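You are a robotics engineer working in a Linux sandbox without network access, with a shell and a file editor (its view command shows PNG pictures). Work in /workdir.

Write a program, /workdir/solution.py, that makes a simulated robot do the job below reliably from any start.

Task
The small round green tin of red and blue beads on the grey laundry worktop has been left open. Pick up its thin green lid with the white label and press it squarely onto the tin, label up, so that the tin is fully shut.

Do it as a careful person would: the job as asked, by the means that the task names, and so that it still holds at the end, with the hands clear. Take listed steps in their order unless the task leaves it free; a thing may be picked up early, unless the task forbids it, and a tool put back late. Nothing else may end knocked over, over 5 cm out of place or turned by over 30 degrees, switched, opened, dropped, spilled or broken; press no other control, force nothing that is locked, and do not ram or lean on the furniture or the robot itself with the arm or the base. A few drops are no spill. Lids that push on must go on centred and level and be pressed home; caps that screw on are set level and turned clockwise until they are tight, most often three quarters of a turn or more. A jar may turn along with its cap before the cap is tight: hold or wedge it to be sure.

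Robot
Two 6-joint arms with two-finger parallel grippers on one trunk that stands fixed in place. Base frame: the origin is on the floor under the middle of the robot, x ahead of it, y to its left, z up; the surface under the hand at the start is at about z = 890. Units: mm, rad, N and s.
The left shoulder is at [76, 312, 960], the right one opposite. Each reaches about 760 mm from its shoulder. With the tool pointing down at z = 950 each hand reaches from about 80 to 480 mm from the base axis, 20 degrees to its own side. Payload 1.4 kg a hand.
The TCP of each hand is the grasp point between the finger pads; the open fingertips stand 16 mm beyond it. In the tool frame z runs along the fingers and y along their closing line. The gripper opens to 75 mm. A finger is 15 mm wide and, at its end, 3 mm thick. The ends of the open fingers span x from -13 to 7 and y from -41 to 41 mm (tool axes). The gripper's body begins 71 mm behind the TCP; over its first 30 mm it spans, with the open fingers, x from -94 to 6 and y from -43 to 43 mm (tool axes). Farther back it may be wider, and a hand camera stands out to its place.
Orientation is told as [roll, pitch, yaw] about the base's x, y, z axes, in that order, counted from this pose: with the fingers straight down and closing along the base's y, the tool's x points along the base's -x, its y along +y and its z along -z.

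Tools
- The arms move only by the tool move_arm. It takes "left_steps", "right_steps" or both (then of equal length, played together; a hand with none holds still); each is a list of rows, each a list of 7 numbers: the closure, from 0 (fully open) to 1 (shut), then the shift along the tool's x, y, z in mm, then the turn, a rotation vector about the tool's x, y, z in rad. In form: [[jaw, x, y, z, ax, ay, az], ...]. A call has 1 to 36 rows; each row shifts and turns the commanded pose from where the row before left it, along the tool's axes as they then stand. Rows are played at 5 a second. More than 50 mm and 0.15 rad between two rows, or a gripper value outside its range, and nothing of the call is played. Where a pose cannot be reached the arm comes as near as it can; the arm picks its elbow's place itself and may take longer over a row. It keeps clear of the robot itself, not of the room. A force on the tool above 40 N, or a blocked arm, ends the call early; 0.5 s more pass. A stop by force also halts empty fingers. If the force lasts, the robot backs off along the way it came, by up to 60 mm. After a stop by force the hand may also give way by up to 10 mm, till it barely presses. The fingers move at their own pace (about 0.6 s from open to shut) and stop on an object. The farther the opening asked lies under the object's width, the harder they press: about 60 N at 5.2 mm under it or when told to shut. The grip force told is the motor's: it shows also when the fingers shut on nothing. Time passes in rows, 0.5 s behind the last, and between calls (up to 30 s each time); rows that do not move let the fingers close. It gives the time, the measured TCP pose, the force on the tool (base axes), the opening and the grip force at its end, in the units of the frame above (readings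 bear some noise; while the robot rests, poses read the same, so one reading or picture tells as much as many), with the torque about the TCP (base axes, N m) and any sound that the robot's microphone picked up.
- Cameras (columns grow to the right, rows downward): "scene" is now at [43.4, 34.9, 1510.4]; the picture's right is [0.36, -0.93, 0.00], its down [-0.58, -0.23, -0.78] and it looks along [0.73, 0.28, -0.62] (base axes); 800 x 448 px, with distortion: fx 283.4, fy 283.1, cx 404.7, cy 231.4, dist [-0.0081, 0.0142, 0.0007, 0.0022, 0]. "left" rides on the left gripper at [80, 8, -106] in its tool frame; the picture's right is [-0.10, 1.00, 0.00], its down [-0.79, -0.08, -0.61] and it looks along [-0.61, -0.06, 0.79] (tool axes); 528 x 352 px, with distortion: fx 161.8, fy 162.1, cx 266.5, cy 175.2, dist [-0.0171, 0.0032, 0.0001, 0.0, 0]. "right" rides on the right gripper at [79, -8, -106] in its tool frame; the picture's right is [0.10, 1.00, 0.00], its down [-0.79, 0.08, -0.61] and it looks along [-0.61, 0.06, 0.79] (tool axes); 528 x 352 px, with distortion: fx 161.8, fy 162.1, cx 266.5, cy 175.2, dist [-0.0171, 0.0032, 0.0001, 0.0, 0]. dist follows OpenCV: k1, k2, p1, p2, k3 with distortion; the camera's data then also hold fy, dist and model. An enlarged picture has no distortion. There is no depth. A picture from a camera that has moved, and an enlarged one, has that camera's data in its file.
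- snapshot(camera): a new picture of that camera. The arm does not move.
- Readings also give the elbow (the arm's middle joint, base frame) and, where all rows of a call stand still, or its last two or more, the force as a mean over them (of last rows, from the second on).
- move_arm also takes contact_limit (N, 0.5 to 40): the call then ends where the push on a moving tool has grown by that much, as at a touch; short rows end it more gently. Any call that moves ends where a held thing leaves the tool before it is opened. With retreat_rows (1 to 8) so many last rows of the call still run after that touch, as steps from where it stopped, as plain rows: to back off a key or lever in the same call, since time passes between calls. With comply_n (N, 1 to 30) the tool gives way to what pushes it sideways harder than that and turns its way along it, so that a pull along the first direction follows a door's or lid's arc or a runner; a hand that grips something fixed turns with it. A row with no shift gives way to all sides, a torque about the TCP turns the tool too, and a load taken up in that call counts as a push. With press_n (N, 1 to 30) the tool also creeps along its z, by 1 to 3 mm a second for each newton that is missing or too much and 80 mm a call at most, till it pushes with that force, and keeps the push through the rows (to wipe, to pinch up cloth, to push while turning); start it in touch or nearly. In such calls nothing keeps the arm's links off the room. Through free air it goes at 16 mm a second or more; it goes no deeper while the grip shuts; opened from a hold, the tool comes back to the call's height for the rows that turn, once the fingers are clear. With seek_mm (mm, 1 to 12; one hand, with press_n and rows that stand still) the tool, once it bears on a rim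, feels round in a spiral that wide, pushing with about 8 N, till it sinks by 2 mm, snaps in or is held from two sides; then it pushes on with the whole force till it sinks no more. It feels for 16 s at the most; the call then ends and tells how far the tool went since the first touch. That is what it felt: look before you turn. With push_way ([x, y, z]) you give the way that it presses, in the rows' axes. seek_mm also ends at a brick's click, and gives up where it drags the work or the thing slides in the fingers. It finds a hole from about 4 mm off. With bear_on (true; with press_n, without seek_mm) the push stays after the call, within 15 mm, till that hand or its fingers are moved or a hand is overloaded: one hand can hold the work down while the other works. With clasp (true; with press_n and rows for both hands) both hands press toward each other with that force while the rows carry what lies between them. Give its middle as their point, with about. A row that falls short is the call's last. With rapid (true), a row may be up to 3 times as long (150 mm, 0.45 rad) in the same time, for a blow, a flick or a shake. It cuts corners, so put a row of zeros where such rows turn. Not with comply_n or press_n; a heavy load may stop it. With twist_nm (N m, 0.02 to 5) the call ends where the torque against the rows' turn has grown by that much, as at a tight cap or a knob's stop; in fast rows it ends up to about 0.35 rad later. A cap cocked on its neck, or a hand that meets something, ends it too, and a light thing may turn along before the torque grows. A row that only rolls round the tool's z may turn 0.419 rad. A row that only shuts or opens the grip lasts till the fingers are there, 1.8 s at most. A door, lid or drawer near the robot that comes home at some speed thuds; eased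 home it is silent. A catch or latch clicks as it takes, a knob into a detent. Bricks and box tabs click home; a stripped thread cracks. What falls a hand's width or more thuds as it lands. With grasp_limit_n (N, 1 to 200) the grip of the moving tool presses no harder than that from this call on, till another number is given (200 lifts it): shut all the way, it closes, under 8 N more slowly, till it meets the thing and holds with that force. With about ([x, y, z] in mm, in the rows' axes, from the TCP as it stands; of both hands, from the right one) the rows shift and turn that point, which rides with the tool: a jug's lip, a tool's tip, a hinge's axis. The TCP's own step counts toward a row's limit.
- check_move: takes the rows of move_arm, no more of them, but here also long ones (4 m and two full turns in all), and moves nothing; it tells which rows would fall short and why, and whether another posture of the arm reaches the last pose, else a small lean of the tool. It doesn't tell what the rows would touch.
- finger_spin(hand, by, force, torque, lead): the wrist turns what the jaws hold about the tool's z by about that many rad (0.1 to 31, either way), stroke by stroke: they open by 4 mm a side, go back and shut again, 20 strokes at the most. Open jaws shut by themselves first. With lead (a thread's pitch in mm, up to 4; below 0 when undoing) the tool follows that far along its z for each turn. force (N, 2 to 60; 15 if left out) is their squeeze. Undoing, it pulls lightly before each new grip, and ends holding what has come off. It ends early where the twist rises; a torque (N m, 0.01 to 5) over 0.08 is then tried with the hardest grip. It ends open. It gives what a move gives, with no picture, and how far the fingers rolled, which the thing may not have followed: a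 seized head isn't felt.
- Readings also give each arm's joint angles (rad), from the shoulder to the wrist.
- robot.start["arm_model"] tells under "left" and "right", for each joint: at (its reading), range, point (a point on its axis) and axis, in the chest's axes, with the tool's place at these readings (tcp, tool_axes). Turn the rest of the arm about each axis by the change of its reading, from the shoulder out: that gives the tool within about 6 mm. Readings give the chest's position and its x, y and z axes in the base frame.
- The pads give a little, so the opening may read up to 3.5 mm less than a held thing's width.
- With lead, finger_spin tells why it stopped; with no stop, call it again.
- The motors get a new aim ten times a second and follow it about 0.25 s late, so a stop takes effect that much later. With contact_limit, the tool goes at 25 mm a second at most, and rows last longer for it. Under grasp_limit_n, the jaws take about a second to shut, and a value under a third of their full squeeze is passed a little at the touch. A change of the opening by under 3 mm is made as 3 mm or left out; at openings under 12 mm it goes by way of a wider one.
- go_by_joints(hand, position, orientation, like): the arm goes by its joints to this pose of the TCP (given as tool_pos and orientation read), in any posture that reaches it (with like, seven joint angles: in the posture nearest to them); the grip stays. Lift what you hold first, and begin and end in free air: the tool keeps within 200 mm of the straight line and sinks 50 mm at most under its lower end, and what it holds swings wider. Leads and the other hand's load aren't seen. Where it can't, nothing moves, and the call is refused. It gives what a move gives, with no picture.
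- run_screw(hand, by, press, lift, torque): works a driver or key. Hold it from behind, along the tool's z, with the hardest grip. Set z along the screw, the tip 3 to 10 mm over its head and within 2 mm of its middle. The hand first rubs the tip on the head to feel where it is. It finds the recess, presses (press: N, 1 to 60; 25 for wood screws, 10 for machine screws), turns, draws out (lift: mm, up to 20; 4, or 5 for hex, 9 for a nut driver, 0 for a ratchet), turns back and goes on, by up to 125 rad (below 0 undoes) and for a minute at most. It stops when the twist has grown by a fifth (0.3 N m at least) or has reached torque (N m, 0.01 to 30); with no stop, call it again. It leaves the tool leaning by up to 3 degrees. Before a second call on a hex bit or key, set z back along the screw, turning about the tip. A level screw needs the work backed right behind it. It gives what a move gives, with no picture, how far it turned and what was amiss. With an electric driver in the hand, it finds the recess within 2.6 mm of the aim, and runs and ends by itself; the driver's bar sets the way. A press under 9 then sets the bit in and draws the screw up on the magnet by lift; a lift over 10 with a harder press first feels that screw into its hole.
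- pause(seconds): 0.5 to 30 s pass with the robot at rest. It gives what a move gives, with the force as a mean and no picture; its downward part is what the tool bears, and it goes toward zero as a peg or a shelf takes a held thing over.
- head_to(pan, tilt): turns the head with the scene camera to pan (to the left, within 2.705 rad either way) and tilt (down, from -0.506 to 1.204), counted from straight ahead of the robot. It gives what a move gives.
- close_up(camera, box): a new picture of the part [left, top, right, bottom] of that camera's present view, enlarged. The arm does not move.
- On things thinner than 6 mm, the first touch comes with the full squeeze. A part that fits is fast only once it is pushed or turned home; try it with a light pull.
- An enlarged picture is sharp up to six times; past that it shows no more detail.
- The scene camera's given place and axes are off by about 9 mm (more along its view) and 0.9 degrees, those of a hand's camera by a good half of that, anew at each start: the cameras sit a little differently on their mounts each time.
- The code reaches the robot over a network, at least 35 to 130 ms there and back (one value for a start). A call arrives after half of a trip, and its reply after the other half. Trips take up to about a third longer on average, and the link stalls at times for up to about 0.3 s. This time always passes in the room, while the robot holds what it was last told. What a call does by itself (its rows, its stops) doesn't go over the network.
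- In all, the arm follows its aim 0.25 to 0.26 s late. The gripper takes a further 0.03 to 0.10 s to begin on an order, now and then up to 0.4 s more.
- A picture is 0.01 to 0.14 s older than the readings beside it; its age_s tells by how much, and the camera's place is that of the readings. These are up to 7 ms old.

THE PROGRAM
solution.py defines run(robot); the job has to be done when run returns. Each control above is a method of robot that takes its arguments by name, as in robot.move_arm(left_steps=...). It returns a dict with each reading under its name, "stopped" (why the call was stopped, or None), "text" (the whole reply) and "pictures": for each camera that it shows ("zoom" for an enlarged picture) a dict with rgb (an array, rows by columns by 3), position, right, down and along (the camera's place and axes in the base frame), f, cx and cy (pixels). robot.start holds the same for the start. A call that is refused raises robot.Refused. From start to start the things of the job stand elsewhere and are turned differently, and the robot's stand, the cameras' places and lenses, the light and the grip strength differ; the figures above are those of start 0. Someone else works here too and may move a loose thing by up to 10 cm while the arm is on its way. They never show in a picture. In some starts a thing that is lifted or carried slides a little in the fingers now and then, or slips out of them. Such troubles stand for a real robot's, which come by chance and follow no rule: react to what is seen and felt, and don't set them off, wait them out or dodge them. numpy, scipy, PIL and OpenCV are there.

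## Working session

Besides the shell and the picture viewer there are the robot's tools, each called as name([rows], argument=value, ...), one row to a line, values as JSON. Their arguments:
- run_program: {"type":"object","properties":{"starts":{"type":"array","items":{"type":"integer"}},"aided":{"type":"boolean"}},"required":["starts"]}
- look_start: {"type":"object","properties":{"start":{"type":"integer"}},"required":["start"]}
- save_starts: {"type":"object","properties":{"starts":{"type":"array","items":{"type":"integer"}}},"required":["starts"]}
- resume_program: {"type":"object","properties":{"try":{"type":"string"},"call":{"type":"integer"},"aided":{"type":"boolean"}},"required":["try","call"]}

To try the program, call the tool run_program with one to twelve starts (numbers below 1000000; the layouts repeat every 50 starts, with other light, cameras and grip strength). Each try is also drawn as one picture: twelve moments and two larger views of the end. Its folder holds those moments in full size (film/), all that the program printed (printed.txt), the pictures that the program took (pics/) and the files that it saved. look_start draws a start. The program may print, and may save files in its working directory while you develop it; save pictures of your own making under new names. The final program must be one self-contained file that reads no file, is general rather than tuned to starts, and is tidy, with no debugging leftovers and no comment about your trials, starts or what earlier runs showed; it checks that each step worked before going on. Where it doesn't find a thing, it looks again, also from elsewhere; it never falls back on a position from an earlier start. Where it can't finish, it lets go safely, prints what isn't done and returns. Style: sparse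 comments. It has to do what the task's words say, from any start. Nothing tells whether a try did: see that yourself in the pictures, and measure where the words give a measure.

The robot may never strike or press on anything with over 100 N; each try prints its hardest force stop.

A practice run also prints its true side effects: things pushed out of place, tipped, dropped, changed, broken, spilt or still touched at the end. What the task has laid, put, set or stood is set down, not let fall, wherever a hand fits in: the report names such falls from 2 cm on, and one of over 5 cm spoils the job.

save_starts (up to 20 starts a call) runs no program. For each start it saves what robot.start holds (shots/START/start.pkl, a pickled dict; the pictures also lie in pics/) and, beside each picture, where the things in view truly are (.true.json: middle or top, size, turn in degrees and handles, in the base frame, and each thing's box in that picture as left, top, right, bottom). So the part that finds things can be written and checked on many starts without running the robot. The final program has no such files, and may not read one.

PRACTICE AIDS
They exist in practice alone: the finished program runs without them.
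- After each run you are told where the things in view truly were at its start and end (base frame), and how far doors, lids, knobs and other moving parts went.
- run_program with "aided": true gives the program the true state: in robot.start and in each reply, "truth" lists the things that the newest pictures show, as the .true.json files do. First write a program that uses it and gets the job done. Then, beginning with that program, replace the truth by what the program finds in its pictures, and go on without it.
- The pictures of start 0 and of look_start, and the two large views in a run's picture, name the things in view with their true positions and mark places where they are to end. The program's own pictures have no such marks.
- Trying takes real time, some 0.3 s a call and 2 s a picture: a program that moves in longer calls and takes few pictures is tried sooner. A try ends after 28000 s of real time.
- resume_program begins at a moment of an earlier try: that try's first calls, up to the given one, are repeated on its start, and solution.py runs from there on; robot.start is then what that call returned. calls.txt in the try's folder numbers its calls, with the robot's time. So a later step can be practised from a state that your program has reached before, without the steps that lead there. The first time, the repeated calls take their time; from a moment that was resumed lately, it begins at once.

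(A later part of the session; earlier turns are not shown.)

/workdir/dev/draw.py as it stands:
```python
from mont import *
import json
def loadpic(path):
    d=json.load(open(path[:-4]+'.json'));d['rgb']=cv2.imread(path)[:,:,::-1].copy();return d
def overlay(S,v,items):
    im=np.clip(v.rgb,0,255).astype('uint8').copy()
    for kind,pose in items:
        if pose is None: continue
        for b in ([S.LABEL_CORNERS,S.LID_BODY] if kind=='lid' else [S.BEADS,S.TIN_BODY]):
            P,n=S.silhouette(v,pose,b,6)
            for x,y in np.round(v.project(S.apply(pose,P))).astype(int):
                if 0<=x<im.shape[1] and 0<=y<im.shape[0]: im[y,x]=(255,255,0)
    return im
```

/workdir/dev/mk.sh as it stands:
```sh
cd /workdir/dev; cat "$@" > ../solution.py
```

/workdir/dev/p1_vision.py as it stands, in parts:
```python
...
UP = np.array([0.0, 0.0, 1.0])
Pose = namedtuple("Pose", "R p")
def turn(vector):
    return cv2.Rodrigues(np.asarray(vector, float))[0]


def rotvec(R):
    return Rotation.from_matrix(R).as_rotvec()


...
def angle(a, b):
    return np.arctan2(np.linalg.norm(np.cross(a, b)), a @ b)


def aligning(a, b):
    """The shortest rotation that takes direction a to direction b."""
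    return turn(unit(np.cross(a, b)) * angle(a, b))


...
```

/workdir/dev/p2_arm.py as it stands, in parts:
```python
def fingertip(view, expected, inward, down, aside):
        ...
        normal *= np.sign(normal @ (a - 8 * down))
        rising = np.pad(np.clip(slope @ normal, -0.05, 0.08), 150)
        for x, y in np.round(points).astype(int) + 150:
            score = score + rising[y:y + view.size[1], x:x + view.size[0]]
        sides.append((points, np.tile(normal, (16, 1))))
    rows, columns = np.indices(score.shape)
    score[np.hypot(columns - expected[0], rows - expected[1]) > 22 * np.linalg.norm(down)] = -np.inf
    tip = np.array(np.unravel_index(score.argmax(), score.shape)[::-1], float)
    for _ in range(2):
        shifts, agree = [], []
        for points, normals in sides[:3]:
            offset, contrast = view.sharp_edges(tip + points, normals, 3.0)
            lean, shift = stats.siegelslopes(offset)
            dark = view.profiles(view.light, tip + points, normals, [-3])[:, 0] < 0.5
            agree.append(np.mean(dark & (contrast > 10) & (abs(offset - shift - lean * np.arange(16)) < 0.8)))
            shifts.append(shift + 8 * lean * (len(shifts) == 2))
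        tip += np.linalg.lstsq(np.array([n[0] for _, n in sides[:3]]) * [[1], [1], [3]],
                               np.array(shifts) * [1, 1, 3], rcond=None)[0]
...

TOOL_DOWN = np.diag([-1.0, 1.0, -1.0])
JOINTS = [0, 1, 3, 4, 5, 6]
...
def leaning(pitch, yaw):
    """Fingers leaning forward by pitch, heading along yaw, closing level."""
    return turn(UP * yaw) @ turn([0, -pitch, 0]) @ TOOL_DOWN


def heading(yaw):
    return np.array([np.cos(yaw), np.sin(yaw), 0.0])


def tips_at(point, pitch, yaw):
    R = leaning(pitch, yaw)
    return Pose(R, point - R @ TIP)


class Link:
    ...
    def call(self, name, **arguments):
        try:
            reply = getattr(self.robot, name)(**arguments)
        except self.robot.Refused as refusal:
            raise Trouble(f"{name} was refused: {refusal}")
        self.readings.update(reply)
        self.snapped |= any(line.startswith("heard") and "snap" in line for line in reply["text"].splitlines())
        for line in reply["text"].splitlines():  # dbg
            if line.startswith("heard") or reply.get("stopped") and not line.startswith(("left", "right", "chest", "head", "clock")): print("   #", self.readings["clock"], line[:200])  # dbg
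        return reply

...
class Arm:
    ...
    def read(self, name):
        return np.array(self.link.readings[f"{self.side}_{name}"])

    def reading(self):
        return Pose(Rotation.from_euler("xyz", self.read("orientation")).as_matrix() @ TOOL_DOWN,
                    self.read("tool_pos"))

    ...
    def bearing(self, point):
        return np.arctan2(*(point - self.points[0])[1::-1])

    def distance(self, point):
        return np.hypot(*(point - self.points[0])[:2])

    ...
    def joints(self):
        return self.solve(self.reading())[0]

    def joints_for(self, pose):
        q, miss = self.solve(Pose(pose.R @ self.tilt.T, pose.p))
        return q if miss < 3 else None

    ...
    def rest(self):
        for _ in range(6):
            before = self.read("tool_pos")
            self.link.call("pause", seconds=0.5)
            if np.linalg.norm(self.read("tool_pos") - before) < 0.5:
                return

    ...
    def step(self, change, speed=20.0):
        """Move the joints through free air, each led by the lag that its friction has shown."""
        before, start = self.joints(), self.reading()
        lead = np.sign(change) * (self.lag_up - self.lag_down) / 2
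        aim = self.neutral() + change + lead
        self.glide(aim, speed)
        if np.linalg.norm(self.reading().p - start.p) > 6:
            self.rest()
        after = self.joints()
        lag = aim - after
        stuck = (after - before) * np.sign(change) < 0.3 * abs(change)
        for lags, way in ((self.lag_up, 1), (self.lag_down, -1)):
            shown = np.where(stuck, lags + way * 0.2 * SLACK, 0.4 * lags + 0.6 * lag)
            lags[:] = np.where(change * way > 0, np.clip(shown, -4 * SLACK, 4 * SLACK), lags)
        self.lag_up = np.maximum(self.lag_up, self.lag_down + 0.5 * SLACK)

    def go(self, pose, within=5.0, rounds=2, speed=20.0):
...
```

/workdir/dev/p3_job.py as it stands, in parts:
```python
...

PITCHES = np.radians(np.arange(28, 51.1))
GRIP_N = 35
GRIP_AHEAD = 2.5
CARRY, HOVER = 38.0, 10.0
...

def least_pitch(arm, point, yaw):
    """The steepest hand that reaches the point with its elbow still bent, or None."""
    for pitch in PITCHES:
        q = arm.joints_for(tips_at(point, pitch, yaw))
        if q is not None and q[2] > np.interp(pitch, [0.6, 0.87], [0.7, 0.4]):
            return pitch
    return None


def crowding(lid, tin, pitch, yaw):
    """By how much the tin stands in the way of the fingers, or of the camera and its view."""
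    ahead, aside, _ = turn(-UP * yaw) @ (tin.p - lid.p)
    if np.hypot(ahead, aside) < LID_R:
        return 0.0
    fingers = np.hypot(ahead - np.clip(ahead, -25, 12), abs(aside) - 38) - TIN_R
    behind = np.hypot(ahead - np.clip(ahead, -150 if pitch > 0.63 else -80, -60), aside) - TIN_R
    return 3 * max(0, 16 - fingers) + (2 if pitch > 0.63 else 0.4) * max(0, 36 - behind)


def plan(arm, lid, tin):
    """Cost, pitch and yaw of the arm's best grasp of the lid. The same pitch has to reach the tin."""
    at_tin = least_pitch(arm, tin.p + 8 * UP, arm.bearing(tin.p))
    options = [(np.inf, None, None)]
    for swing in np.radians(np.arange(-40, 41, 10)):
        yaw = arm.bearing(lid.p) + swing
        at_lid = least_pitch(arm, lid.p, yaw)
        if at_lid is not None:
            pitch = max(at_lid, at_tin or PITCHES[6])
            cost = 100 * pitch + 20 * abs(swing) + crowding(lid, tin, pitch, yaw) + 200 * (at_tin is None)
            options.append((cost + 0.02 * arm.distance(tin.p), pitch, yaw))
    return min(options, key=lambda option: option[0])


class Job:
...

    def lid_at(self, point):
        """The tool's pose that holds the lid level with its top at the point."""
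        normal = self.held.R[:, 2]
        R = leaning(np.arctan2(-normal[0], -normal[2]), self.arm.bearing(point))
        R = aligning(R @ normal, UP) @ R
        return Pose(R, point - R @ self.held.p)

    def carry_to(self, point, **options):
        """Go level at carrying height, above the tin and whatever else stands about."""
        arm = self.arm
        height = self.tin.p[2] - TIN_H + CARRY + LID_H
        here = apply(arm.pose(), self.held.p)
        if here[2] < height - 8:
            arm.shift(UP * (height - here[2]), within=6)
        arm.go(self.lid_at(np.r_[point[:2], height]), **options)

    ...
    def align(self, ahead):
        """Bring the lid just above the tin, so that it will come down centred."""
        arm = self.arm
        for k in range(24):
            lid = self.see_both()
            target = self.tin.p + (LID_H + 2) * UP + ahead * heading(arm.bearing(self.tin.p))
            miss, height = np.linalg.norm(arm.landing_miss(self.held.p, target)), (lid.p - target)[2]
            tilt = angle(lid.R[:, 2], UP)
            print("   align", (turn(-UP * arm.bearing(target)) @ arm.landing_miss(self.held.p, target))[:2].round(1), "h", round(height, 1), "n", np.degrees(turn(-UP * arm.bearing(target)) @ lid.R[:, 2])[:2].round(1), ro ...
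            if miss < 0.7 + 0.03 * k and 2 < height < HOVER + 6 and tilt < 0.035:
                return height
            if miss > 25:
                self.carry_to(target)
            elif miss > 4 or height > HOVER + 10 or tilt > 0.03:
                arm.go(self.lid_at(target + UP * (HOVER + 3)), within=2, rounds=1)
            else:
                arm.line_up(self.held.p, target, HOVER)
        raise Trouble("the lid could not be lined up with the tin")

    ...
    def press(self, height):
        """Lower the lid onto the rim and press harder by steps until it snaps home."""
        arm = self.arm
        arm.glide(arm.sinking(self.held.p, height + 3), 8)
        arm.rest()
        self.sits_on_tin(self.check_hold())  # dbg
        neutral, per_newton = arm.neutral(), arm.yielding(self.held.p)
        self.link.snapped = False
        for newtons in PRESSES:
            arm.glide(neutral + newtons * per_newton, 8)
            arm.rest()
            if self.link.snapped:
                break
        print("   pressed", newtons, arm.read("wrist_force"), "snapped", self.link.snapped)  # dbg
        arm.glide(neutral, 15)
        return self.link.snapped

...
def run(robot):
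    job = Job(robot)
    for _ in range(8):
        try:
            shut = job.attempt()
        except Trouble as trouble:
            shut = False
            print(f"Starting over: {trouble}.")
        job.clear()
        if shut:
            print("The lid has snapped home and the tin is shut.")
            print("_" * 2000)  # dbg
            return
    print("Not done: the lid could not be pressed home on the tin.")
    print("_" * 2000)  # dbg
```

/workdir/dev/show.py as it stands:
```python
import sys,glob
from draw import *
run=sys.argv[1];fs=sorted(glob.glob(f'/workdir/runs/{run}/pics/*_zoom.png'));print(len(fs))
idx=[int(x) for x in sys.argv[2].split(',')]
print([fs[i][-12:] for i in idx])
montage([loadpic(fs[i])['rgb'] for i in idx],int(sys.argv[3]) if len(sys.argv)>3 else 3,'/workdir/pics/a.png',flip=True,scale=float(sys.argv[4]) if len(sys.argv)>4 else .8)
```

```bash
cd /workdir/dev; python - <<'EOF'
s=open('p3_job.py').read()
s=s.replace("PITCHES = np.radians(np.arange(28, 51.1))","PITCHES = np.radians(np.arange(28, 48.1))\nLEANS = np.radians(np.arange(0, 5.1, 0.5))")
s=s.replace("GRIP_AHEAD = 2.5","GRIP_AHEAD = 1.5")
old=s[s.index("def least_pitch"):s.index("def crowding")]
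new='''def least_pitch(arm, point, yaw, pitches):
    """The steepest hand that reaches the point with its elbow still bent, or None."""
    for pitch in pitches:
        q = arm.joints_for(tips_at(point + GRIP_AHEAD * heading(yaw), pitch, yaw))
        if q is not None and q[2] > np.interp(pitch, [0.6, 0.85], [0.7, 0.5]):
            return pitch
    return None


'''
s=s.replace(old,new)
s=s.replace("at_tin = least_pitch(arm, tin.p + 8 * UP, arm.bearing(tin.p))","at_tin = least_pitch(arm, tin.p + HOVER * UP, arm.bearing(tin.p), np.r_[PITCHES, PITCHES[-1] + LEANS])")
s=s.replace("at_lid = least_pitch(arm, lid.p, yaw)","at_lid = least_pitch(arm, lid.p + HOVER * UP, yaw, PITCHES)")
s=s.replace("options.append((cost + 0.02 * arm.distance(tin.p), pitch, yaw))","options.append((cost + 0.02 * arm.distance(tin.p), min(pitch, PITCHES[-1]), yaw))")
old=s[s.index("    def lid_at"):s.index("    def carry_to")]
new='''    def lid_at(self, point):
        """The tool's pose that holds the lid's top at the point: level, or nearly so at the end of the reach."""
        normal, yaw = self.held.R[:, 2], self.arm.bearing(point)
        flat = leaning(np.arctan2(-normal[0], -normal[2]), yaw)
        flat = aligning(flat @ normal, UP) @ flat
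        for lean in LEANS:
            R = turn(np.cross(heading(yaw), UP) * lean) @ flat
            pose = Pose(R, point - R @ self.held.p)
            q = self.arm.joints_for(pose)
            if q is not None and q[2] > 0.45:
                break
        return pose

'''
s=s.replace(old,new)
s=s.replace("""            tilt = angle(lid.R[:, 2], UP)
""","""            goal = self.lid_at(target + UP * (HOVER + 3))
            tilt = angle(lid.R[:, 2], goal.R @ self.held.R[:, 2])
""")
s=s.replace("arm.go(self.lid_at(target + UP * (HOVER + 3)), within=2, rounds=1)","arm.go(goal, within=2, rounds=1)")
s=s.replace('print("_" * 2000)','print(" " * 2000 + ".")')
open('p3_job.py','w').write(s)
EOF
sh mk.sh p1_vision.py p2_arm.py p3_job.py; cat > log.sh <<'EOF'
for d in /workdir/runs/$1_start${2:-*}; do echo "== $(basename $d)"; grep -v '^___\|^          ' $d/printed.txt | cut -c1-170; done
EOF
sh log.sh 017 1; sh log.sh 017 13 | head -24
```

```text
== 017_start1
  scene lid [477.  73. 895.] 0.91
  scene tin [487. -94. 908.] 0.92
  mount [ 2.7  1.7 -1.3] 0.02
  mount [ 2.7  1.7 -1.3] 0.01
  plan right [28.  0.] lid [466.  64. 903.] tin [ 473. -100.  911.]
   reach [19.2  0.2] h 46.2 askew 1.1 0.9 tilt 0.3
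   reach [3.  1.7] h 17.4 askew 0.2 0.89 tilt 0.3
   reach [-2.5  1.9] h 17.3 askew 0.6 0.89 tilt 0.4
   reach [ 1.4 -0.1] h 8.3 askew 1.1 0.9 tilt 0.2
   down tip-lid [-0.6  0.3 -6.3] n [0.1 0. ] z 900.0 sh 0.91 w 67.1 0.1 F [5.1 3.9 5.4]
   hold tip-lid [-2.9  0.1 -6.5] n [0.2 0.2] z 899.9 sh 0.88 w 57.3 34.7
   hold tip-lid [-2.9  0.1 -6.4] n [0.5 0.2] z 935.4 sh 0.89 w 57.3 34.0
   align [ 6.7 -3.8] h 15.8 n [ 0.8 -0.3] 0.9 tilt 0.2
   align [-0.1  0.5] h 14.7 n [-0.5 -0.1] 0.94 tilt 0.4
   hold tip-lid [-3.   0.1 -6.5] n [ 1.  -0.1] z 916.6 sh 0.87 w 57.3 34.7
   seated? along 1.7 side 0.1 w -0.3 tilt 1.0 0.76
   # 54.8 heard: snap
   pressed 27 [ 1.3  0.5 23.9] snapped True
   seated? along 2.4 side 0.0 w 0.6 tilt 0.1 0.83
The lid has snapped home and the tin is shut.
== 017_start13
  scene lid [588. -28. 895.] 0.89
  scene tin [657. -36. 908.] 0.87
  mount [ 0.8  4.4 -3. ] 0.03
  mount [ 0.8  4.4 -3. ] 0.02
  plan right [43.  0.] lid [565. -36. 904.] tin [644. -44. 910.]
   reach [20.3  6.6] h 45.2 askew 2.5 0.93 tilt 1.7
   reach [3.4 1.6] h 17.1 askew 0.6 0.9 tilt 1.8
   reach [0.6 1.8] h 15.6 askew 0.7 0.89 tilt 1.7
   reach [-1.3  1.2] h 18.9 askew 0.7 0.92 tilt 1.7
   down tip-lid [ 4.3 -0.4 -4.9] n [-0.   0.2] z 900.4 sh 0.85 w 66.9 0.0 F [-0.8 -0.5  1.7]
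   down tip-lid [ 4.3 -0.4 -4.9] n [0.1 0.1] z 900.0 sh 0.84 w 66.9 0.1 F [-8.1 -4.2  1.1]
   hold tip-lid [ 4.5  0.  -5. ] n [0.  0.2] z 900.5 sh 0.80 w 58.2 32.0
   hold tip-lid [ 4.4 -0.  -5.1] n [0.6 0.2] z 930.8 sh 0.80 w 58.2 31.9
Starting over: this grasp of the right hand doesn't reach the tin.
  set down at [506. -27. 900.]
  scene lid [528. -27. 895.] 0.9
  scene tin [659. -36. 908.] 0.88
  plan right [43.  0.] lid [508. -31. 903.] tin [643. -41. 910.]
   reach [13.5  3.3] h 48.8 askew 1.5 0.94 tilt 2.2
   reach [2.1 1.2] h 17.8 askew 0.5 0.91 tilt 2.2
   reach [-0.7  1.3] h 15.8 askew 0.6 0.91 tilt 2.1
   down tip-lid [ 4.6 -0.1 -5.2] n [0.  0.1] z 900.3 sh 0.85 w 65.9 0.1 F [-3.3 -3.2  0.5]
   down tip-lid [ 4.7 -0.1 -5.2] n [0. 0.] z 900.1 sh 0.85 w 65.9 0.1 F [-4.8 -3.6  1.4]
```

run_program(starts=[4,6,13])

```text
start 4: the program ran to its end; ended at 429 s after 521 calls; force stops 0; side effects: none; picture: runs/018_start4/film.png
truly, at the start (base frame, mm): small notions tin middle [628.0, 6.0, 899.0], turned 97.0 degrees; thimble middle [517.0, -200.0, 900.0], turned 90.0 degrees; sock middle [547.0, 395.0, 895.0], its own corners (two of the hem, then the upper outer ends) [[699.0, 513.0, 899.0], [497.0, 470.0, 892.0], [432.0, 232.0, 893.0], [511.0, 218.0, 894.0]], the middle of its top edge [576.0, 438.0, 892.0], 100% lying open; laundry capsule middle [795.0, -183.0, 898.0], turned 151.0 degrees; laundry capsule middle [793.0, -122.0, 899.0], turned 131.0 degrees; washing machine program dial middle [296.0, -95.0, 776.0], turned to -0.0 degrees (shut 0.0, open 315.0); notions tin lid middle [470.0, 70.0, 892.0], turned 90.0 degrees; laundry capsule middle [800.0, -57.0, 898.0], turned 111.0 degrees; laundry capsule middle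 [793.0, 0.0, 899.0], turned 90.0 degrees
truly, at the end (base frame, mm): small notions tin middle [605.0, -6.0, 899.0], turned 98.0 degrees; thimble middle [517.0, -200.0, 900.0], turned 90.0 degrees; washing machine start button middle [304.0, -355.0, 760.0], slid to -0.0 (shut 0.0, open 2.0); washing machine power button middle [304.0, -250.0, 760.0], slid to -0.0 (shut 0.0, open 2.0); sock middle [547.0, 395.0, 895.0], its own corners (two of the hem, then the upper outer ends) [[699.0, 513.0, 899.0], [497.0, 470.0, 892.0], [432.0, 232.0, 893.0], [511.0, 218.0, 894.0]], the middle of its top edge [576.0, 438.0, 892.0], 100% lying open; washing machine program dial middle [296.0, -95.0, 776.0], turned to -0.0 degrees (shut 0.0, open 315.0); notions tin lid middle [464.0, 64.0, 892.0], turned 94.0 degrees
truly, parts that move: washing machine program dial turns from 0 (shut) to 315 (open) degrees: -0 at the start, -0 to -0 on the way, -0 at the end; washing machine power button slides from 0 (shut) to 2 (open) mm: -0 at the start, -0 to -0 on the way, -0 at the end; washing machine start button slides from 0 (shut) to 2 (open) mm: -0 at the start, -0 to -0 on the way, -0 at the end; washing machine soap drawer slides from 0 (shut) to 200 (open) mm: 0 at the start, 0 to 0 on the way, 0 at the end; washer water valve turns from 0 (shut) to 90 (open) degrees: 0 at the start, 0 to 0 on the way, 0 at the end
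] h 7.4 askew 2.1 0.88 tilt 1.3
   reach [10.5  0.3] h 7.8 askew 2.2 0.87 tilt 1.4
   reach [9.6 0.2] h 8.3 askew 1.9 0.88 tilt 1.3
   reach [9.6 0.2] h 8.5 askew 1.9 0.88 tilt 1.4
   reach [9.6 0.2] h 8.5 askew 1.9 0.9 tilt 1.4
   reach [7.9 0.7] h 12.0 askew 1.5 0.9 tilt 1.3
   reach [7.4 0.1] h 12.5 askew 1.4 0.91 tilt 1.4
   reach [ 7.  -0.1] h 12.8 askew 1.3 0.9 tilt 1.4
Starting over: the fingers could not be lined up with the lid.
Not done: the lid could not be pressed home on the tin.
                                                                                                                                                                                                                                                                                                                                                                                                                                                                                                                                                                                                                                                                                                                                                                                                                                                                                                                                                                                                                                                                                                                                                                                                                                                                                                                                                                                                                                                                                                                                                                                                                                                                                                                                                                                                                                                                                                                                                                              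                                                                                                  .

start 6: the program ran to its end; ended at 446 s after 523 calls; force stops 0; side effects: none; picture: runs/018_start6/film.png
truly, at the start (base frame, mm): small notions tin middle [649.0, 17.0, 899.0], turned 102.0 degrees; washing machine power button middle [354.0, -300.0, 760.0], slid to -0.0 (shut 0.0, open 2.0); washing machine start button middle [354.0, -405.0, 760.0], slid to -0.0 (shut 0.0, open 2.0); washing machine program dial middle [346.0, -145.0, 776.0], turned to -0.0 degrees (shut 0.0, open 315.0); thimble middle [567.0, -250.0, 900.0], turned 90.0 degrees; sock middle [597.0, 345.0, 895.0], its own corners (two of the hem, then the upper outer ends) [[749.0, 463.0, 899.0], [547.0, 420.0, 892.0], [482.0, 182.0, 893.0], [561.0, 168.0, 894.0]], the middle of its top edge [626.0, 388.0, 892.0], 100% lying open; washing machine soap drawer middle [437.0, 36.0, 770.0], slid to 0.0 (shut 0.0, open 200.0); notions tin lid middle [520.0, 20.0, 892.0], turned 90.0 degrees; right laundry door middle [377.0, 425.0, 476.0], turned to 0.0 degrees (shut 0.0, open 90.0)
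truly, at the end (base frame, mm): small notions tin middle [656.0, 16.0, 899.0], turned 101.0 degrees; washing machine power button middle [354.0, -300.0, 760.0], slid to -0.0 (shut 0.0, open 2.0); washing machine start button middle [354.0, -405.0, 760.0], slid to -0.0 (shut 0.0, open 2.0); washing machine program dial middle [346.0, -145.0, 776.0], turned to -0.0 degrees (shut 0.0, open 315.0); thimble middle [567.0, -250.0, 900.0], turned 90.0 degrees; sock middle [597.0, 345.0, 895.0], its own corners (two of the hem, then the upper outer ends) [[749.0, 463.0, 899.0], [547.0, 420.0, 892.0], [482.0, 182.0, 893.0], [561.0, 168.0, 894.0]], the middle of its top edge [626.0, 388.0, 892.0], 100% lying open; notions tin lid middle [502.0, 33.0, 892.0], turned 95.0 degrees; washing machine soap drawer middle [437.0, 36.0, 770.0], slid to 0.0 (shut 0.0, open 200.0)
truly, parts that move: washing machine power button slides from 0 (shut) to 2 (open) mm: -0 at the start, -0 to -0 on the way, -0 at the end; washing machine start button slides from 0 (shut) to 2 (open) mm: -0 at the start, -0 to -0 on the way, -0 at the end; washing machine program dial turns from 0 (shut) to 315 (open) degrees: -0 at the start, -0 to -0 on the way, -0 at the end; washing machine soap drawer slides from 0 (shut) to 200 (open) mm: 0 at the start, 0 to 0 on the way, 0 at the end; right laundry door turns from 0 (shut) to 90 (open) degrees: 0 at the start, 0 to 0 on the way, 0 at the end; washer water valve turns from 0 (shut) to 90 (open) degrees: 0 at the start, 0 to 0 on the way, 0 at the end
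0.73 tilt 5.4
   hold tip-lid [-4.5 -0.  -5.9] n [-0.3 -0.2] z 928.1 sh 0.59 w 57.2 34.0
   seated? along 2.6 side -0.2 w -0.6 tilt 0.5 0.57
   # 414.0 stops so far: 2
   # 414.0 stopped in row 12 (left hand): the arm was blocked; the commanded pose is now the measured one
Starting over: the left arm was stopped: stopped in row 12 (left hand): the arm was blocked; the commanded pose is now the measured one.
  set down at [514.  16. 906.]
Not done: the lid could not be pressed home on the tin.
                                                                                                                                                                                                                                                                                                                                                                                                                                                                                                                                                                                                                                                                                                                                                                                                                                                                                                                                                                                                                                                                                                                                                                                                                                                                                                                                                                                                                                                                                                                                                                                                                                                                                                                                                                                                                                                                                                                                                                              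                                                                                                  .

start 13: the program ran to its end; ended at 130 s after 119 calls; force stops 0; side effects: tin beads was pushed out of place; picture: runs/018_start13/film.png
truly, at the start (base frame, mm): small notions tin middle [641.0, -37.0, 899.0], turned 71.0 degrees; washing machine power button middle [404.0, -350.0, 760.0], slid to -0.0 (shut 0.0, open 2.0); washing machine program dial middle [396.0, -195.0, 776.0], turned to -0.0 degrees (shut 0.0, open 315.0); washing machine start button middle [404.0, -455.0, 760.0], slid to -0.0 (shut 0.0, open 2.0); thimble middle [617.0, -300.0, 900.0], turned 90.0 degrees; sock middle [647.0, 295.0, 895.0], its own corners (two of the hem, then the upper outer ends) [[799.0, 413.0, 899.0], [597.0, 370.0, 892.0], [532.0, 132.0, 893.0], [611.0, 118.0, 894.0]], the middle of its top edge [676.0, 338.0, 892.0], 100% lying open; washing machine soap drawer middle [487.0, -14.0, 770.0], slid to 0.0 (shut 0.0, open 200.0); notions tin lid middle [570.0, -30.0, 892.0], turned 90.0 degrees; right laundry door middle [427.0, 375.0, 476.0], turned to 0.0 degrees (shut 0.0, open 90.0)
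truly, at the end (base frame, mm): small notions tin middle [544.0, -26.0, 899.0], turned 83.0 degrees; washing machine power button middle [404.0, -350.0, 760.0], slid to -0.0 (shut 0.0, open 2.0); thimble middle [617.0, -300.0, 900.0], turned 90.0 degrees; sock middle [647.0, 295.0, 895.0], its own corners (two of the hem, then the upper outer ends) [[799.0, 413.0, 899.0], [597.0, 370.0, 892.0], [532.0, 132.0, 893.0], [611.0, 118.0, 894.0]], the middle of its top edge [676.0, 338.0, 892.0], 100% lying open; washing machine program dial middle [396.0, -195.0, 776.0], turned to -0.0 degrees (shut 0.0, open 315.0); washing machine start button middle [404.0, -455.0, 760.0], slid to -0.0 (shut 0.0, open 2.0); notions tin lid middle [544.0, -26.0, 911.0], turned 85.0 degrees
truly, parts that move: washing machine power button slides from 0 (shut) to 2 (open) mm: -0 at the start, -0 to -0 on the way, -0 at the end; washing machine program dial turns from 0 (shut) to 315 (open) degrees: -0 at the start, -0 to -0 on the way, -0 at the end; washing machine start button slides from 0 (shut) to 2 (open) mm: -0 at the start, -0 to -0 on the way, -0 at the end; washing machine soap drawer slides from 0 (shut) to 200 (open) mm: 0 at the start, 0 to 0 on the way, 0 at the end; right laundry door turns from 0 (shut) to 90 (open) degrees: 0 at the start, 0 to 0 on the way, 0 at the end; washer water valve turns from 0 (shut) to 90 (open) degrees: 0 at the start, 0 to 0 on the way, 0 at the end
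0.2 0.54
   # 64.0 heard: snap
   # 64.0 stops so far: 1
   # 64.0 stopped in row 10 (right hand): the arm was blocked; the commanded pose is now the measured one
Starting over: the right arm was stopped: stopped in row 10 (right hand): the arm was blocked; the commanded pose is now the measured one.
  set down at [536. -27. 900.]
  scene lid [578. -25. 895.] 0.89
  scene lid [578. -25. 895.] 0.89
   seated? along 4.0 side -0.0 w 0.7 tilt 0.0 0.91
The lid has snapped home and the tin is shut.
                                                                                                                                                                                                                                                                                                                                                                                                                                                                                                                                                                                                                                                                                                                                                                                                                                                                                                                                                                                                                                                                                                                                                                                                                                                                                                                                                                                                                                                                                                                                                                                                                                                                                                                                                                                                                                                                                                                                                                              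                                                                                                  .
```

```bash
cd /workdir/dev; sh log.sh 018 13; sh log.sh 018 6 | head -60;  sh log.sh 018 4 | head -60
```

```text
== 018_start13
  scene lid [588. -29. 895.] 0.91
  scene tin [658. -35. 908.] 0.87
  mount [ 0.8  4.4 -3. ] 0.03
  mount [ 0.9  4.4 -3. ] 0.02
  plan right [44.  0.] lid [565. -36. 903.] tin [643. -44. 910.]
   reach [18.8  5.4] h 45.1 askew 2.5 0.95 tilt 1.8
   reach [3.9 2.2] h 16.2 askew 0.4 0.87 tilt 1.8
   reach [-0.7  2.6] h 17.2 askew 0.3 0.89 tilt 1.8
   reach [-0.1  1.6] h 16.0 askew 0.4 0.89 tilt 1.8
   down tip-lid [ 0.8 -0.6 -5.2] n [0.2 0.1] z 900.1 sh 0.83 w 66.9 0.1 F [-6.8 -3.  -0.1]
   down tip-lid [ 0.7 -0.6 -5.2] n [0.2 0.1] z 900.3 sh 0.82 w 66.9 0.0 F [-5.7 -3.1  0.1]
   hold tip-lid [-1.9  0.  -5.3] n [0.2 0.2] z 900.3 sh 0.78 w 57.3 31.1
   hold tip-lid [-1.9  0.1 -5.3] n [1.  0.1] z 929.7 sh 0.76 w 57.3 31.6
   align [-23.1 -83.2] h 14.1 n [ 0.2 -0.2] 0.88 tilt 1.7
   align [ 3.5 -3.8] h 13.8 n [0.2 0.1] 0.86 tilt 1.7
   align [2.5 1.6] h 12.5 n [-0.1 -0.3] 0.78 tilt 1.5
   align [1.4 1.6] h 12.3 n [-0.5 -0.3] 0.8 tilt 1.5
   align [0.9 1.6] h 10.7 n [-0.3 -0.3] 0.79 tilt 1.6
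   align [ 0.6 -0.5] h 10.6 n [-0.4 -0.2] 0.83 tilt 1.6
   hold tip-lid [-1.8  0.1 -5.3] n [ 0.3 -0.1] z 919.0 sh 0.63 w 57.3 31.5
   seated? along 4.4 side 0.1 w -1.0 tilt 0.2 0.54
   # 64.0 heard: snap
   # 64.0 stops so far: 1
   # 64.0 stopped in row 10 (right hand): the arm was blocked; the commanded pose is now the measured one
Starting over: the right arm was stopped: stopped in row 10 (right hand): the arm was blocked; the commanded pose is now the measured one.
  set down at [536. -27. 900.]
  scene lid [578. -25. 895.] 0.89
  scene lid [578. -25. 895.] 0.89
   seated? along 4.0 side -0.0 w 0.7 tilt 0.0 0.91
The lid has snapped home and the tin is shut.
== 018_start6
  scene tin [638.  25. 908.] 0.91
  scene lid [509.  29. 895.] 0.91
  mount [ 3.2 -4.2  1.7] 0.56
  mount [ 3.2 -4.2  1.7] 0.58
  plan left [45.  0.] lid [509.  16. 905.] tin [638.   0. 914.]
   reach [17.9 -0.1] h 42.0 askew 2.2 0.93 tilt 3.4
   reach [3.1 1.9] h 13.4 askew 0.2 0.9 tilt 3.2
   reach [-1.9  2.1] h 15.4 askew 0.4 0.9 tilt 3.3
   reach [-1.3 -0.1] h 14.2 askew 0.5 0.9 tilt 3.3
   down tip-lid [ 1.5  0.4 -5.1] n [0.1 0.1] z 906.3 sh 0.80 w 67.0 0.1 F [-2.6  2.   1.2]
   down tip-lid [ 1.5  0.4 -5.2] n [0.1 0.1] z 905.9 sh 0.82 w 67.0 0.0 F [-6.   5.1  1. ]
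   hold tip-lid [ 1.5 -0.1 -5.1] n [0.1 0. ] z 906.0 sh 0.74 w 58.5 34.1
   hold tip-lid [ 1.4 -0.1 -5.1] n [-0.4 -0.1] z 942.9 sh 0.70 w 58.5 34.1
   align [ 7.4 16.3] h 12.8 n [-1.4  0.2] 0.78 tilt 3.8
   align [-1.2  0.2] h -0.9 n [-0.7 -0.1] 0.64 tilt 3.6
   align [ 0.7 -0.2] h 11.2 n [-1.1 -0.1] 0.82 tilt 3.7
   hold tip-lid [ 1.5 -0.  -5.2] n [-0.3 -0.2] z 930.3 sh 0.65 w 58.5 33.9
   seated? along 2.3 side -0.9 w -3.5 tilt 0.9 0.66
   # 61.7 stops so far: 1
   # 61.7 stopped in row 11 (left hand): the arm was blocked; the commanded pose is now the measured one
Starting over: the left arm was stopped: stopped in row 11 (left hand): the arm was blocked; the commanded pose is now the measured one.
  set down at [515.  16. 906.]
  scene tin [641.  25. 908.] 0.91
  scene lid [509.  30. 895.] 0.91
  plan left [46.  0.] lid [508.  13. 905.] tin [640.  -1. 914.]
   reach [23.6  5.1] h 42.0 askew 2.3 0.92 tilt 3.7
   reach [11.1  1.5] h 13.6 askew 1.8 0.88 tilt 3.8
   reach [ 9.8 -1.7] h 10.8 askew 1.9 0.85 tilt 3.7
   reach [10.  -1.4] h 8.2 askew 2.1 0.79 tilt 3.7
   reach [ 9.9 -1.6] h 8.3 askew 2.1 0.79 tilt 3.8
   reach [ 9.3 -1.3] h 9.3 askew 2.0 0.86 tilt 3.8
   reach [ 9.2 -1.3] h 9.3 askew 2.0 0.88 tilt 3.7
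   reach [ 9.1 -1. ] h 9.6 askew 2.0 0.88 tilt 3.8
   reach [ 8.4 -0.7] h 10.7 askew 1.8 0.88 tilt 3.7
   reach [6.9 1.2] h 13.0 askew 1.5 0.88 tilt 3.7
   reach [6.9 1.1] h 13.1 askew 1.5 0.9 tilt 3.8
   reach [ 6.8 -3.8] h 13.3 askew 1.5 0.88 tilt 3.8
   reach [ 7.  -2.9] h 13.0 askew 1.5 0.88 tilt 3.7
   reach [7.  0.3] h 13.0 askew 1.5 0.88 tilt 3.7
   reach [6.9 0.5] h 13.2 askew 1.4 0.88 tilt 3.8
   reach [6.8 0.5] h 13.3 askew 1.4 0.88 tilt 3.8
Starting over: the fingers could not be lined up with the lid.
  scene tin [641.  25. 908.] 0.9
  scene lid [509.  30. 895.] 0.91
  plan left [46.  0.] lid [509.  14. 905.] tin [641.   2. 914.]
   reach [23.2  3.6] h 42.7 askew 2.1 0.93 tilt 4.1
   reach [10.3  0.4] h 16.9 askew 1.7 0.89 tilt 4.1
   reach [9.6 0.2] h 12.1 askew 1.8 0.87 tilt 4.1
   reach [ 9.9 -0.9] h 11.1 askew 1.9 0.85 tilt 4.1
   reach [10. -1.] h 8.7 askew 2.2 0.8 tilt 4.1
   reach [ 9.1 -0.6] h 8.8 askew 2.0 0.83 tilt 4.1
   reach [ 9.1 -0.5] h 8.9 askew 2.0 0.82 tilt 4.1
   reach [ 8.6 -0.5] h 9.3 askew 1.8 0.85 tilt 4.2
   reach [ 8.5 -0.6] h 9.3 askew 1.8 0.84 tilt 4.2
   reach [ 8.4 -0.8] h 9.8 askew 1.8 0.86 tilt 4.1
   reach [ 8.3 -0.8] h 9.9 askew 1.8 0.86 tilt 4.1
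   reach [ 8.2 -1.9] h 10.0 askew 1.8 0.86 tilt 4.2
   reach [ 7.  -1.7] h 12.0 askew 1.5 0.88 tilt 4.1
   reach [ 6.6 -1.4] h 12.6 askew 1.4 0.89 tilt 4.1
== 018_start4
  scene lid [453.  53. 895.] 0.91
  scene tin [603. -14. 908.] 0.9
  mount [-2.4  6.4  8.2] 0.23
  mount [-2.4  6.5  8.2] 0.26
  plan right [46.  0.] lid [466.  65. 903.] tin [629.   3. 910.]
   reach [17.9 -1.6] h 48.6 askew 0.9 0.95 tilt 0.6
   reach [6.3 3. ] h 6.6 askew 1.3 0.85 tilt 0.6
   reach [1.2 3.8] h 18.3 askew 0.4 0.9 tilt 0.6
   reach [-2.2  0. ] h 17.9 askew 0.2 0.89 tilt 0.6
   reach [-1.9 -0. ] h 17.4 askew 0.2 0.89 tilt 0.6
   down tip-lid [ 1.9  0.2 -5. ] n [0.1 0. ] z 897.7 sh 0.85 w 67.0 0.1 F [-0.1 -0.8  3.7]
   down tip-lid [ 2.   0.2 -5. ] n [0.2 0.1] z 897.6 sh 0.85 w 67.0 0.1 F [-3.9 -3.9  3. ]
   hold tip-lid [ 0.5  0.1 -5.1] n [0.  0.5] z 897.7 sh 0.78 w 57.4 32.5
   hold tip-lid [ 0.5  0.1 -5.1] n [0.3 0.4] z 933.2 sh 0.74 w 57.4 32.6
   align [4.8 1.6] h 14.6 n [-2.  -0.1] 0.76 tilt 0.3
   align [7.  3.5] h 4.4 n [-1.1  1. ] 0.51 tilt 1.1
   tin not seen 0.41
   tin not seen 0.47
   tin not seen 0.0
Starting over: the tin went out of sight.
  set down at [468.  70. 898.]
  scene lid [452.  53. 895.] 0.91
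  scene tin [569. -31. 908.] 0.89
  plan right [39.  0.] lid [465.  65. 903.] tin [593. -12. 909.]
   reach [15.9 -2.1] h 50.1 askew 0.5 0.92 tilt 0.8
   reach [ 1.  -1.8] h 15.7 askew 0.4 0.94 tilt 0.8
   reach [-1.5 -1.3] h 19.3 askew 0.9 0.95 tilt 0.8
   reach [-1.2 -0.8] h 18.3 askew 0.8 0.95 tilt 0.8
   down tip-lid [ 1.4  1.  -5.3] n [0.1 0.1] z 898.2 sh 0.90 w 66.7 0.1 F [-6.5 -5.7  1.1]
   down tip-lid [ 1.5  1.  -5.3] n [0.2 0.1] z 898.2 sh 0.90 w 66.7 0.0 F [-5.1 -4.7  1.2]
   hold tip-lid [ 1.7  0.  -5.4] n [-0.   0.1] z 898.3 sh 0.88 w 57.4 34.4
   hold tip-lid [ 1.5  0.  -5.4] n [0.5 0.1] z 928.3 sh 0.88 w 57.4 34.0
   align [-0.5 -0.6] h 15.2 n [-0.  0.] 0.84 tilt 0.8
   align [3.4 0.3] h 1.6 n [1.2 0.1] 0.6 tilt 0.8
   align [-2.8  0.4] h 8.8 n [-0.3 -0.1] 0.8 tilt 0.8
   align [0.3 0.3] h 6.6 n [0.4 0.1] 0.78 tilt 0.8
   hold tip-lid [ 1.6  0.  -5.4] n [0.3 0.2] z 916.6 sh 0.83 w 57.4 34.5
   seated? along 3.3 side -0.0 w -0.5 tilt 0.6 0.5
   # 127.7 stops so far: 1
   # 127.7 stopped in row 9 (right hand): the arm was blocked; the commanded pose is now the measured one
Starting over: the right arm was stopped: stopped in row 9 (right hand): the arm was blocked; the commanded pose is now the measured one.
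  set down at [469.  69. 898.]
  scene lid [446.  47. 895.] 0.91
  scene tin [582. -24. 908.] 0.91
  plan right [42.  0.] lid [459.  60. 903.] tin [608.  -6. 909.]
   reach [25.2 -2.2] h 45.3 askew 2.0 0.95 tilt 0.9
   reach [14.8  0.9] h 27.7 askew 2.5 0.93 tilt 0.9
   reach [13.5  0.8] h 11.1 askew 2.3 0.88 tilt 0.9
   reach [11.6  0.5] h 6.6 askew 2.4 0.88 tilt 0.9
   reach [9.  0.6] h 10.9 askew 1.9 0.89 tilt 0.9
   reach [7.2 0.6] h 12.3 askew 1.4 0.91 tilt 0.9
   reach [7.2 1.8] h 12.3 askew 1.4 0.89 tilt 0.9
   reach [7.2 1.4] h 12.5 askew 1.4 0.89 tilt 0.9
   reach [5.5 1.3] h 15.6 askew 1.0 0.92 tilt 0.9
   reach [ 7.4 -0.3] h 12.9 askew 1.5 0.91 tilt 0.9
   reach [ 6.9 -1. ] h 14.4 askew 1.4 0.9 tilt 1.0
   reach [ 6.2 -0.6] h 14.8 askew 1.2 0.92 tilt 0.9
   reach [ 6.2 -0.7] h 14.4 askew 1.1 0.92 tilt 0.9
   reach [ 6.3 -0.7] h 14.4 askew 1.1 0.91 tilt 0.9
```

```bash
cd /workdir/dev; ls ../runs/018_start4/ ; sed -n 36,70p ../runs/018_start4/calls.txt | tr '\n' ';'; ls ../runs/018_start4/pics | grep zoom.png | head -30 | tr '\n' ' '; python show.py 018_start4 14,15,16,17,18,19,20,21,22 3 0.8
```

```text
calls.txt
film
film.png
pics
printed.txt
solution.py
36 30.3 s pause;37 30.3 s close_up;38 34.0 s move_arm;39 35.1 s pause;40 36.1 s pause;41 36.2 s close_up;42 37.5 s move_arm;43 38.6 s pause;44 38.6 s close_up;45 40.2 s move_arm;46 41.3 s pause;47 42.3 s pause;48 42.4 s close_up;49 43.0 s snapshot;50 43.8 s move_arm;51 44.6 s move_arm;52 46.4 s move_arm;53 47.5 s pause;54 47.5 s close_up;55 48.4 s snapshot;56 50.2 s move_arm;57 51.2 s pause;58 51.3 s close_up;59 51.6 s snapshot;60 54.9 s move_arm;61 56.0 s pause;62 56.9 s move_arm;63 58.0 s pause;64 59.4 s move_arm;65 60.4 s pause;66 61.4 s pause;67 62.4 s move_arm;68 64.2 s move_arm;69 65.5 s move_arm;70 67.1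 s move_arm;003_zoom.png 004_zoom.png 008_zoom.png 011_zoom.png 013_zoom.png 015_zoom.png 019_zoom.png 022_zoom.png 026_zoom.png 028_zoom.png 030_zoom.png 034_zoom.png 036_zoom.png 038_zoom.png 042_zoom.png 047_zoom.png 050_zoom.png 055_zoom.png 062_zoom.png 066_zoom.png 096_zoom.png 097_zoom.png 102_zoom.png 104_zoom.png 107_zoom.png 111_zoom.png 113_zoom.png 115_zoom.png 119_zoom.png 121_zoom.png 170
['042_zoom.png', '047_zoom.png', '050_zoom.png', '055_zoom.png', '062_zoom.png', '066_zoom.png', '096_zoom.png', '097_zoom.png', '102_zoom.png']
```

View /workdir/pics/a.png

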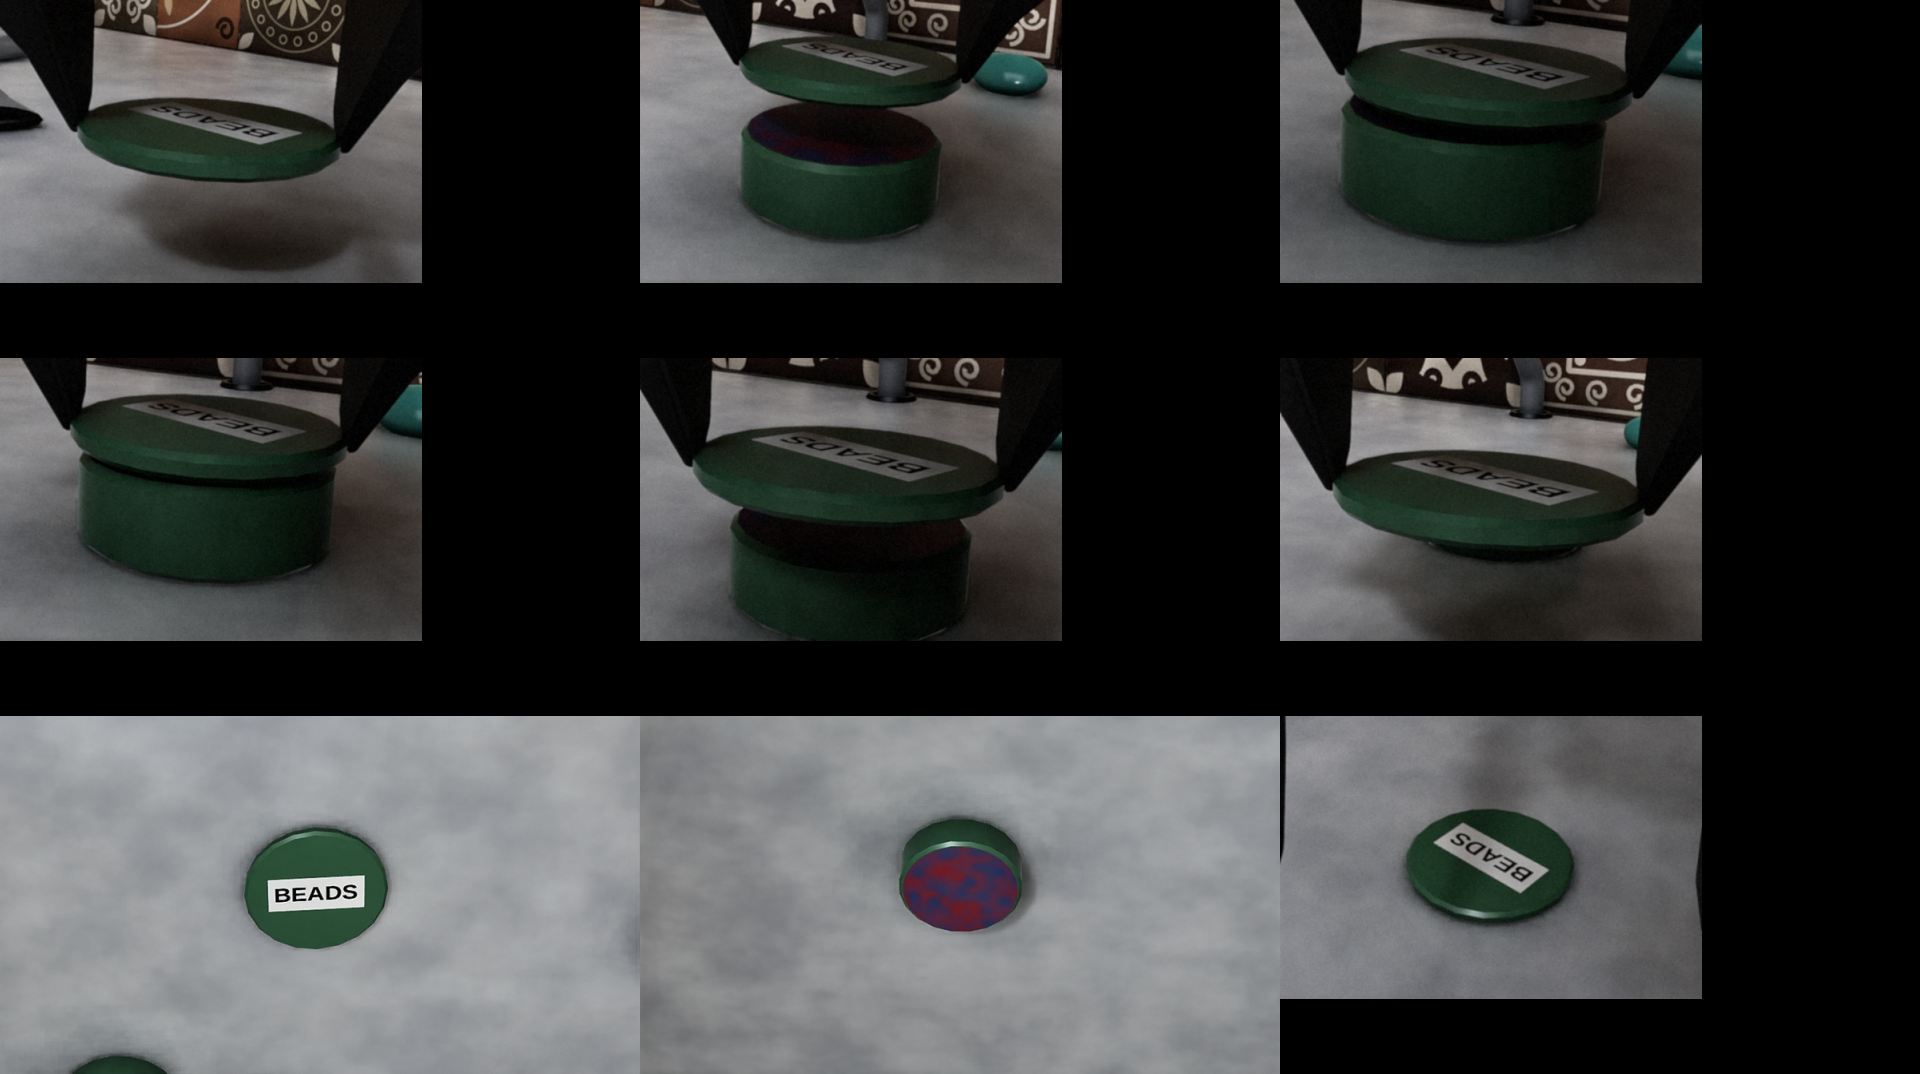

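```bash
cd /workdir/dev; python - <<'EOF'
s=open('p2_arm.py').read()
s=s.replace("""        lag = aim - after
""","""        lag = aim - after
        if VERBOSE: print("      step want", (change * 1000).round().astype(int), "got", ((after - before) * 1000).round().astype(int), "lag", (lag * 1000).round().astype(int), "q", after[1:4].round(2), "mid", ((self.lag_up + self.lag_down) * 500).round().astype(int), "half", ((self.lag_up - self.lag_down) * 500).round().astype(int))  # dbg
""")
s=s.replace("TOOL_DOWN = np.diag","VERBOSE = True  # dbg\nTOOL_DOWN = np.diag")
s=s.replace("""            if line.startswith("heard") or reply.get("stopped") and not line.startswith(("left", "right", "chest", "head", "clock")): print""","""            if name in ("move_arm", "pause", "go_by_joints") and not line.startswith(("left", "right", "chest", "head", "clock", "picture")): print""")
open('p2_arm.py','w').write(s)
s=open('p3_job.py').read()
s=s.replace("""            arm.rest()
            if self.link.snapped:""","""            arm.rest()
            if VERBOSE: print("      press", newtons, arm.read("wrist_force"), "off", (arm.aim.p - arm.reading().p).round(), np.degrees(np.linalg.norm(rotvec(arm.aim.R @ arm.reading().R.T))).round(1), "dq", ((arm.joints() - neutral) * 1000).round().astype(int))  # dbg
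            if self.link.snapped:""")
s=s.replace("for _ in range(8):\n        try","for _ in range(2):\n        try")
open('p3_job.py','w').write(s)
EOF
sh mk.sh p1_vision.py p2_arm.py p3_job.py; cut -c1-330 ../runs/018_start4/calls.txt | head -3
```

```text
1 1.4 s head_to
2 1.4 s snapshot
3 1.6 s close_up
```

run_program(starts=[4])

```text
start 4: the program ran to its end; ended at 54 s after 63 calls; force stops 0; side effects: tin beads/cap is still touched; picture: runs/019_start4/film.png
truly, at the start (base frame, mm): small notions tin middle [628.0, 6.0, 899.0], turned 97.0 degrees; thimble middle [517.0, -200.0, 900.0], turned 90.0 degrees; sock middle [547.0, 395.0, 895.0], its own corners (two of the hem, then the upper outer ends) [[699.0, 513.0, 899.0], [497.0, 470.0, 892.0], [432.0, 232.0, 893.0], [511.0, 218.0, 894.0]], the middle of its top edge [576.0, 438.0, 892.0], 100% lying open; laundry capsule middle [795.0, -183.0, 898.0], turned 151.0 degrees; laundry capsule middle [793.0, -122.0, 899.0], turned 131.0 degrees; washing machine program dial middle [296.0, -95.0, 776.0], turned to -0.0 degrees (shut 0.0, open 315.0); notions tin lid middle [470.0, 70.0, 892.0], turned 90.0 degrees; laundry capsule middle [800.0, -57.0, 898.0], turned 111.0 degrees; laundry capsule middle [793.0, 0.0, 899.0], turned 90.0 degrees
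truly, at the end (base frame, mm): small notions tin middle [628.0, 6.0, 899.0], turned 97.0 degrees; notions tin lid middle [625.0, 5.0, 914.0], turned 81.0 degrees; laundry capsule middle [793.0, 0.0, 899.0], turned 90.0 degrees; laundry capsule middle [800.0, -57.0, 898.0], turned 111.0 degrees; laundry capsule middle [793.0, -122.0, 899.0], turned 131.0 degrees; thimble middle [517.0, -200.0, 900.0], turned 90.0 degrees; sock middle [547.0, 395.0, 895.0], its own corners (two of the hem, then the upper outer ends) [[699.0, 513.0, 899.0], [497.0, 470.0, 892.0], [432.0, 232.0, 893.0], [511.0, 218.0, 894.0]], the middle of its top edge [576.0, 438.0, 892.0], 100% lying open; laundry capsule middle [795.0, -183.0, 898.0], turned 151.0 degrees; washer water valve middle [795.0, 120.0, 1078.0], turned to 0.0 degrees (shut 0.0, open 90.0)
truly, parts that move: washing machine program dial turns from 0 (shut) to 315 (open) degrees: -0 at the start, -0 to -0 on the way, -0 at the end; washing machine power button slides from 0 (shut) to 2 (open) mm: -0 at the start, -0 to -0 on the way, -0 at the end; washing machine start button slides from 0 (shut) to 2 (open) mm: -0 at the start, -0 to -0 on the way, -0 at the end; washing machine soap drawer slides from 0 (shut) to 200 (open) mm: 0 at the start, 0 to 0 on the way, 0 at the end; washer water valve turns from 0 (shut) to 90 (open) degrees: 0 at the start, 0 to 0 on the way, 0 at the end
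12 -208   10  627] lag [  5   9 -16   0   6   6] q [0.05 1.47 1.33] mid [0 0 0 0 0 0] half [ 4 11  7  6  6  5]
Starting over: a pose is out of the right arm's reach.
  set down at [468.  70. 898.]
While clearing away: a pose is out of the right arm's reach.
  set down at [468.  70. 898.]
While clearing away: a pose is out of the right arm's reach.
  set down at [468.  70. 898.]
While clearing away: a pose is out of the right arm's reach.
Not done: the lid could not be pressed home on the tin.
                                                                                                                                                                                                                                                                                                                                                                                                                                                                                                                                                                                                                                                                                                                                                                                                                                                                                                                                                                                                                                                                                                                                                                                                                                                                                                                                                                                                                                                                                                                                                                                                                                                                                                                                                                                                                                                                                                                                                                              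                                                                                                  .
```

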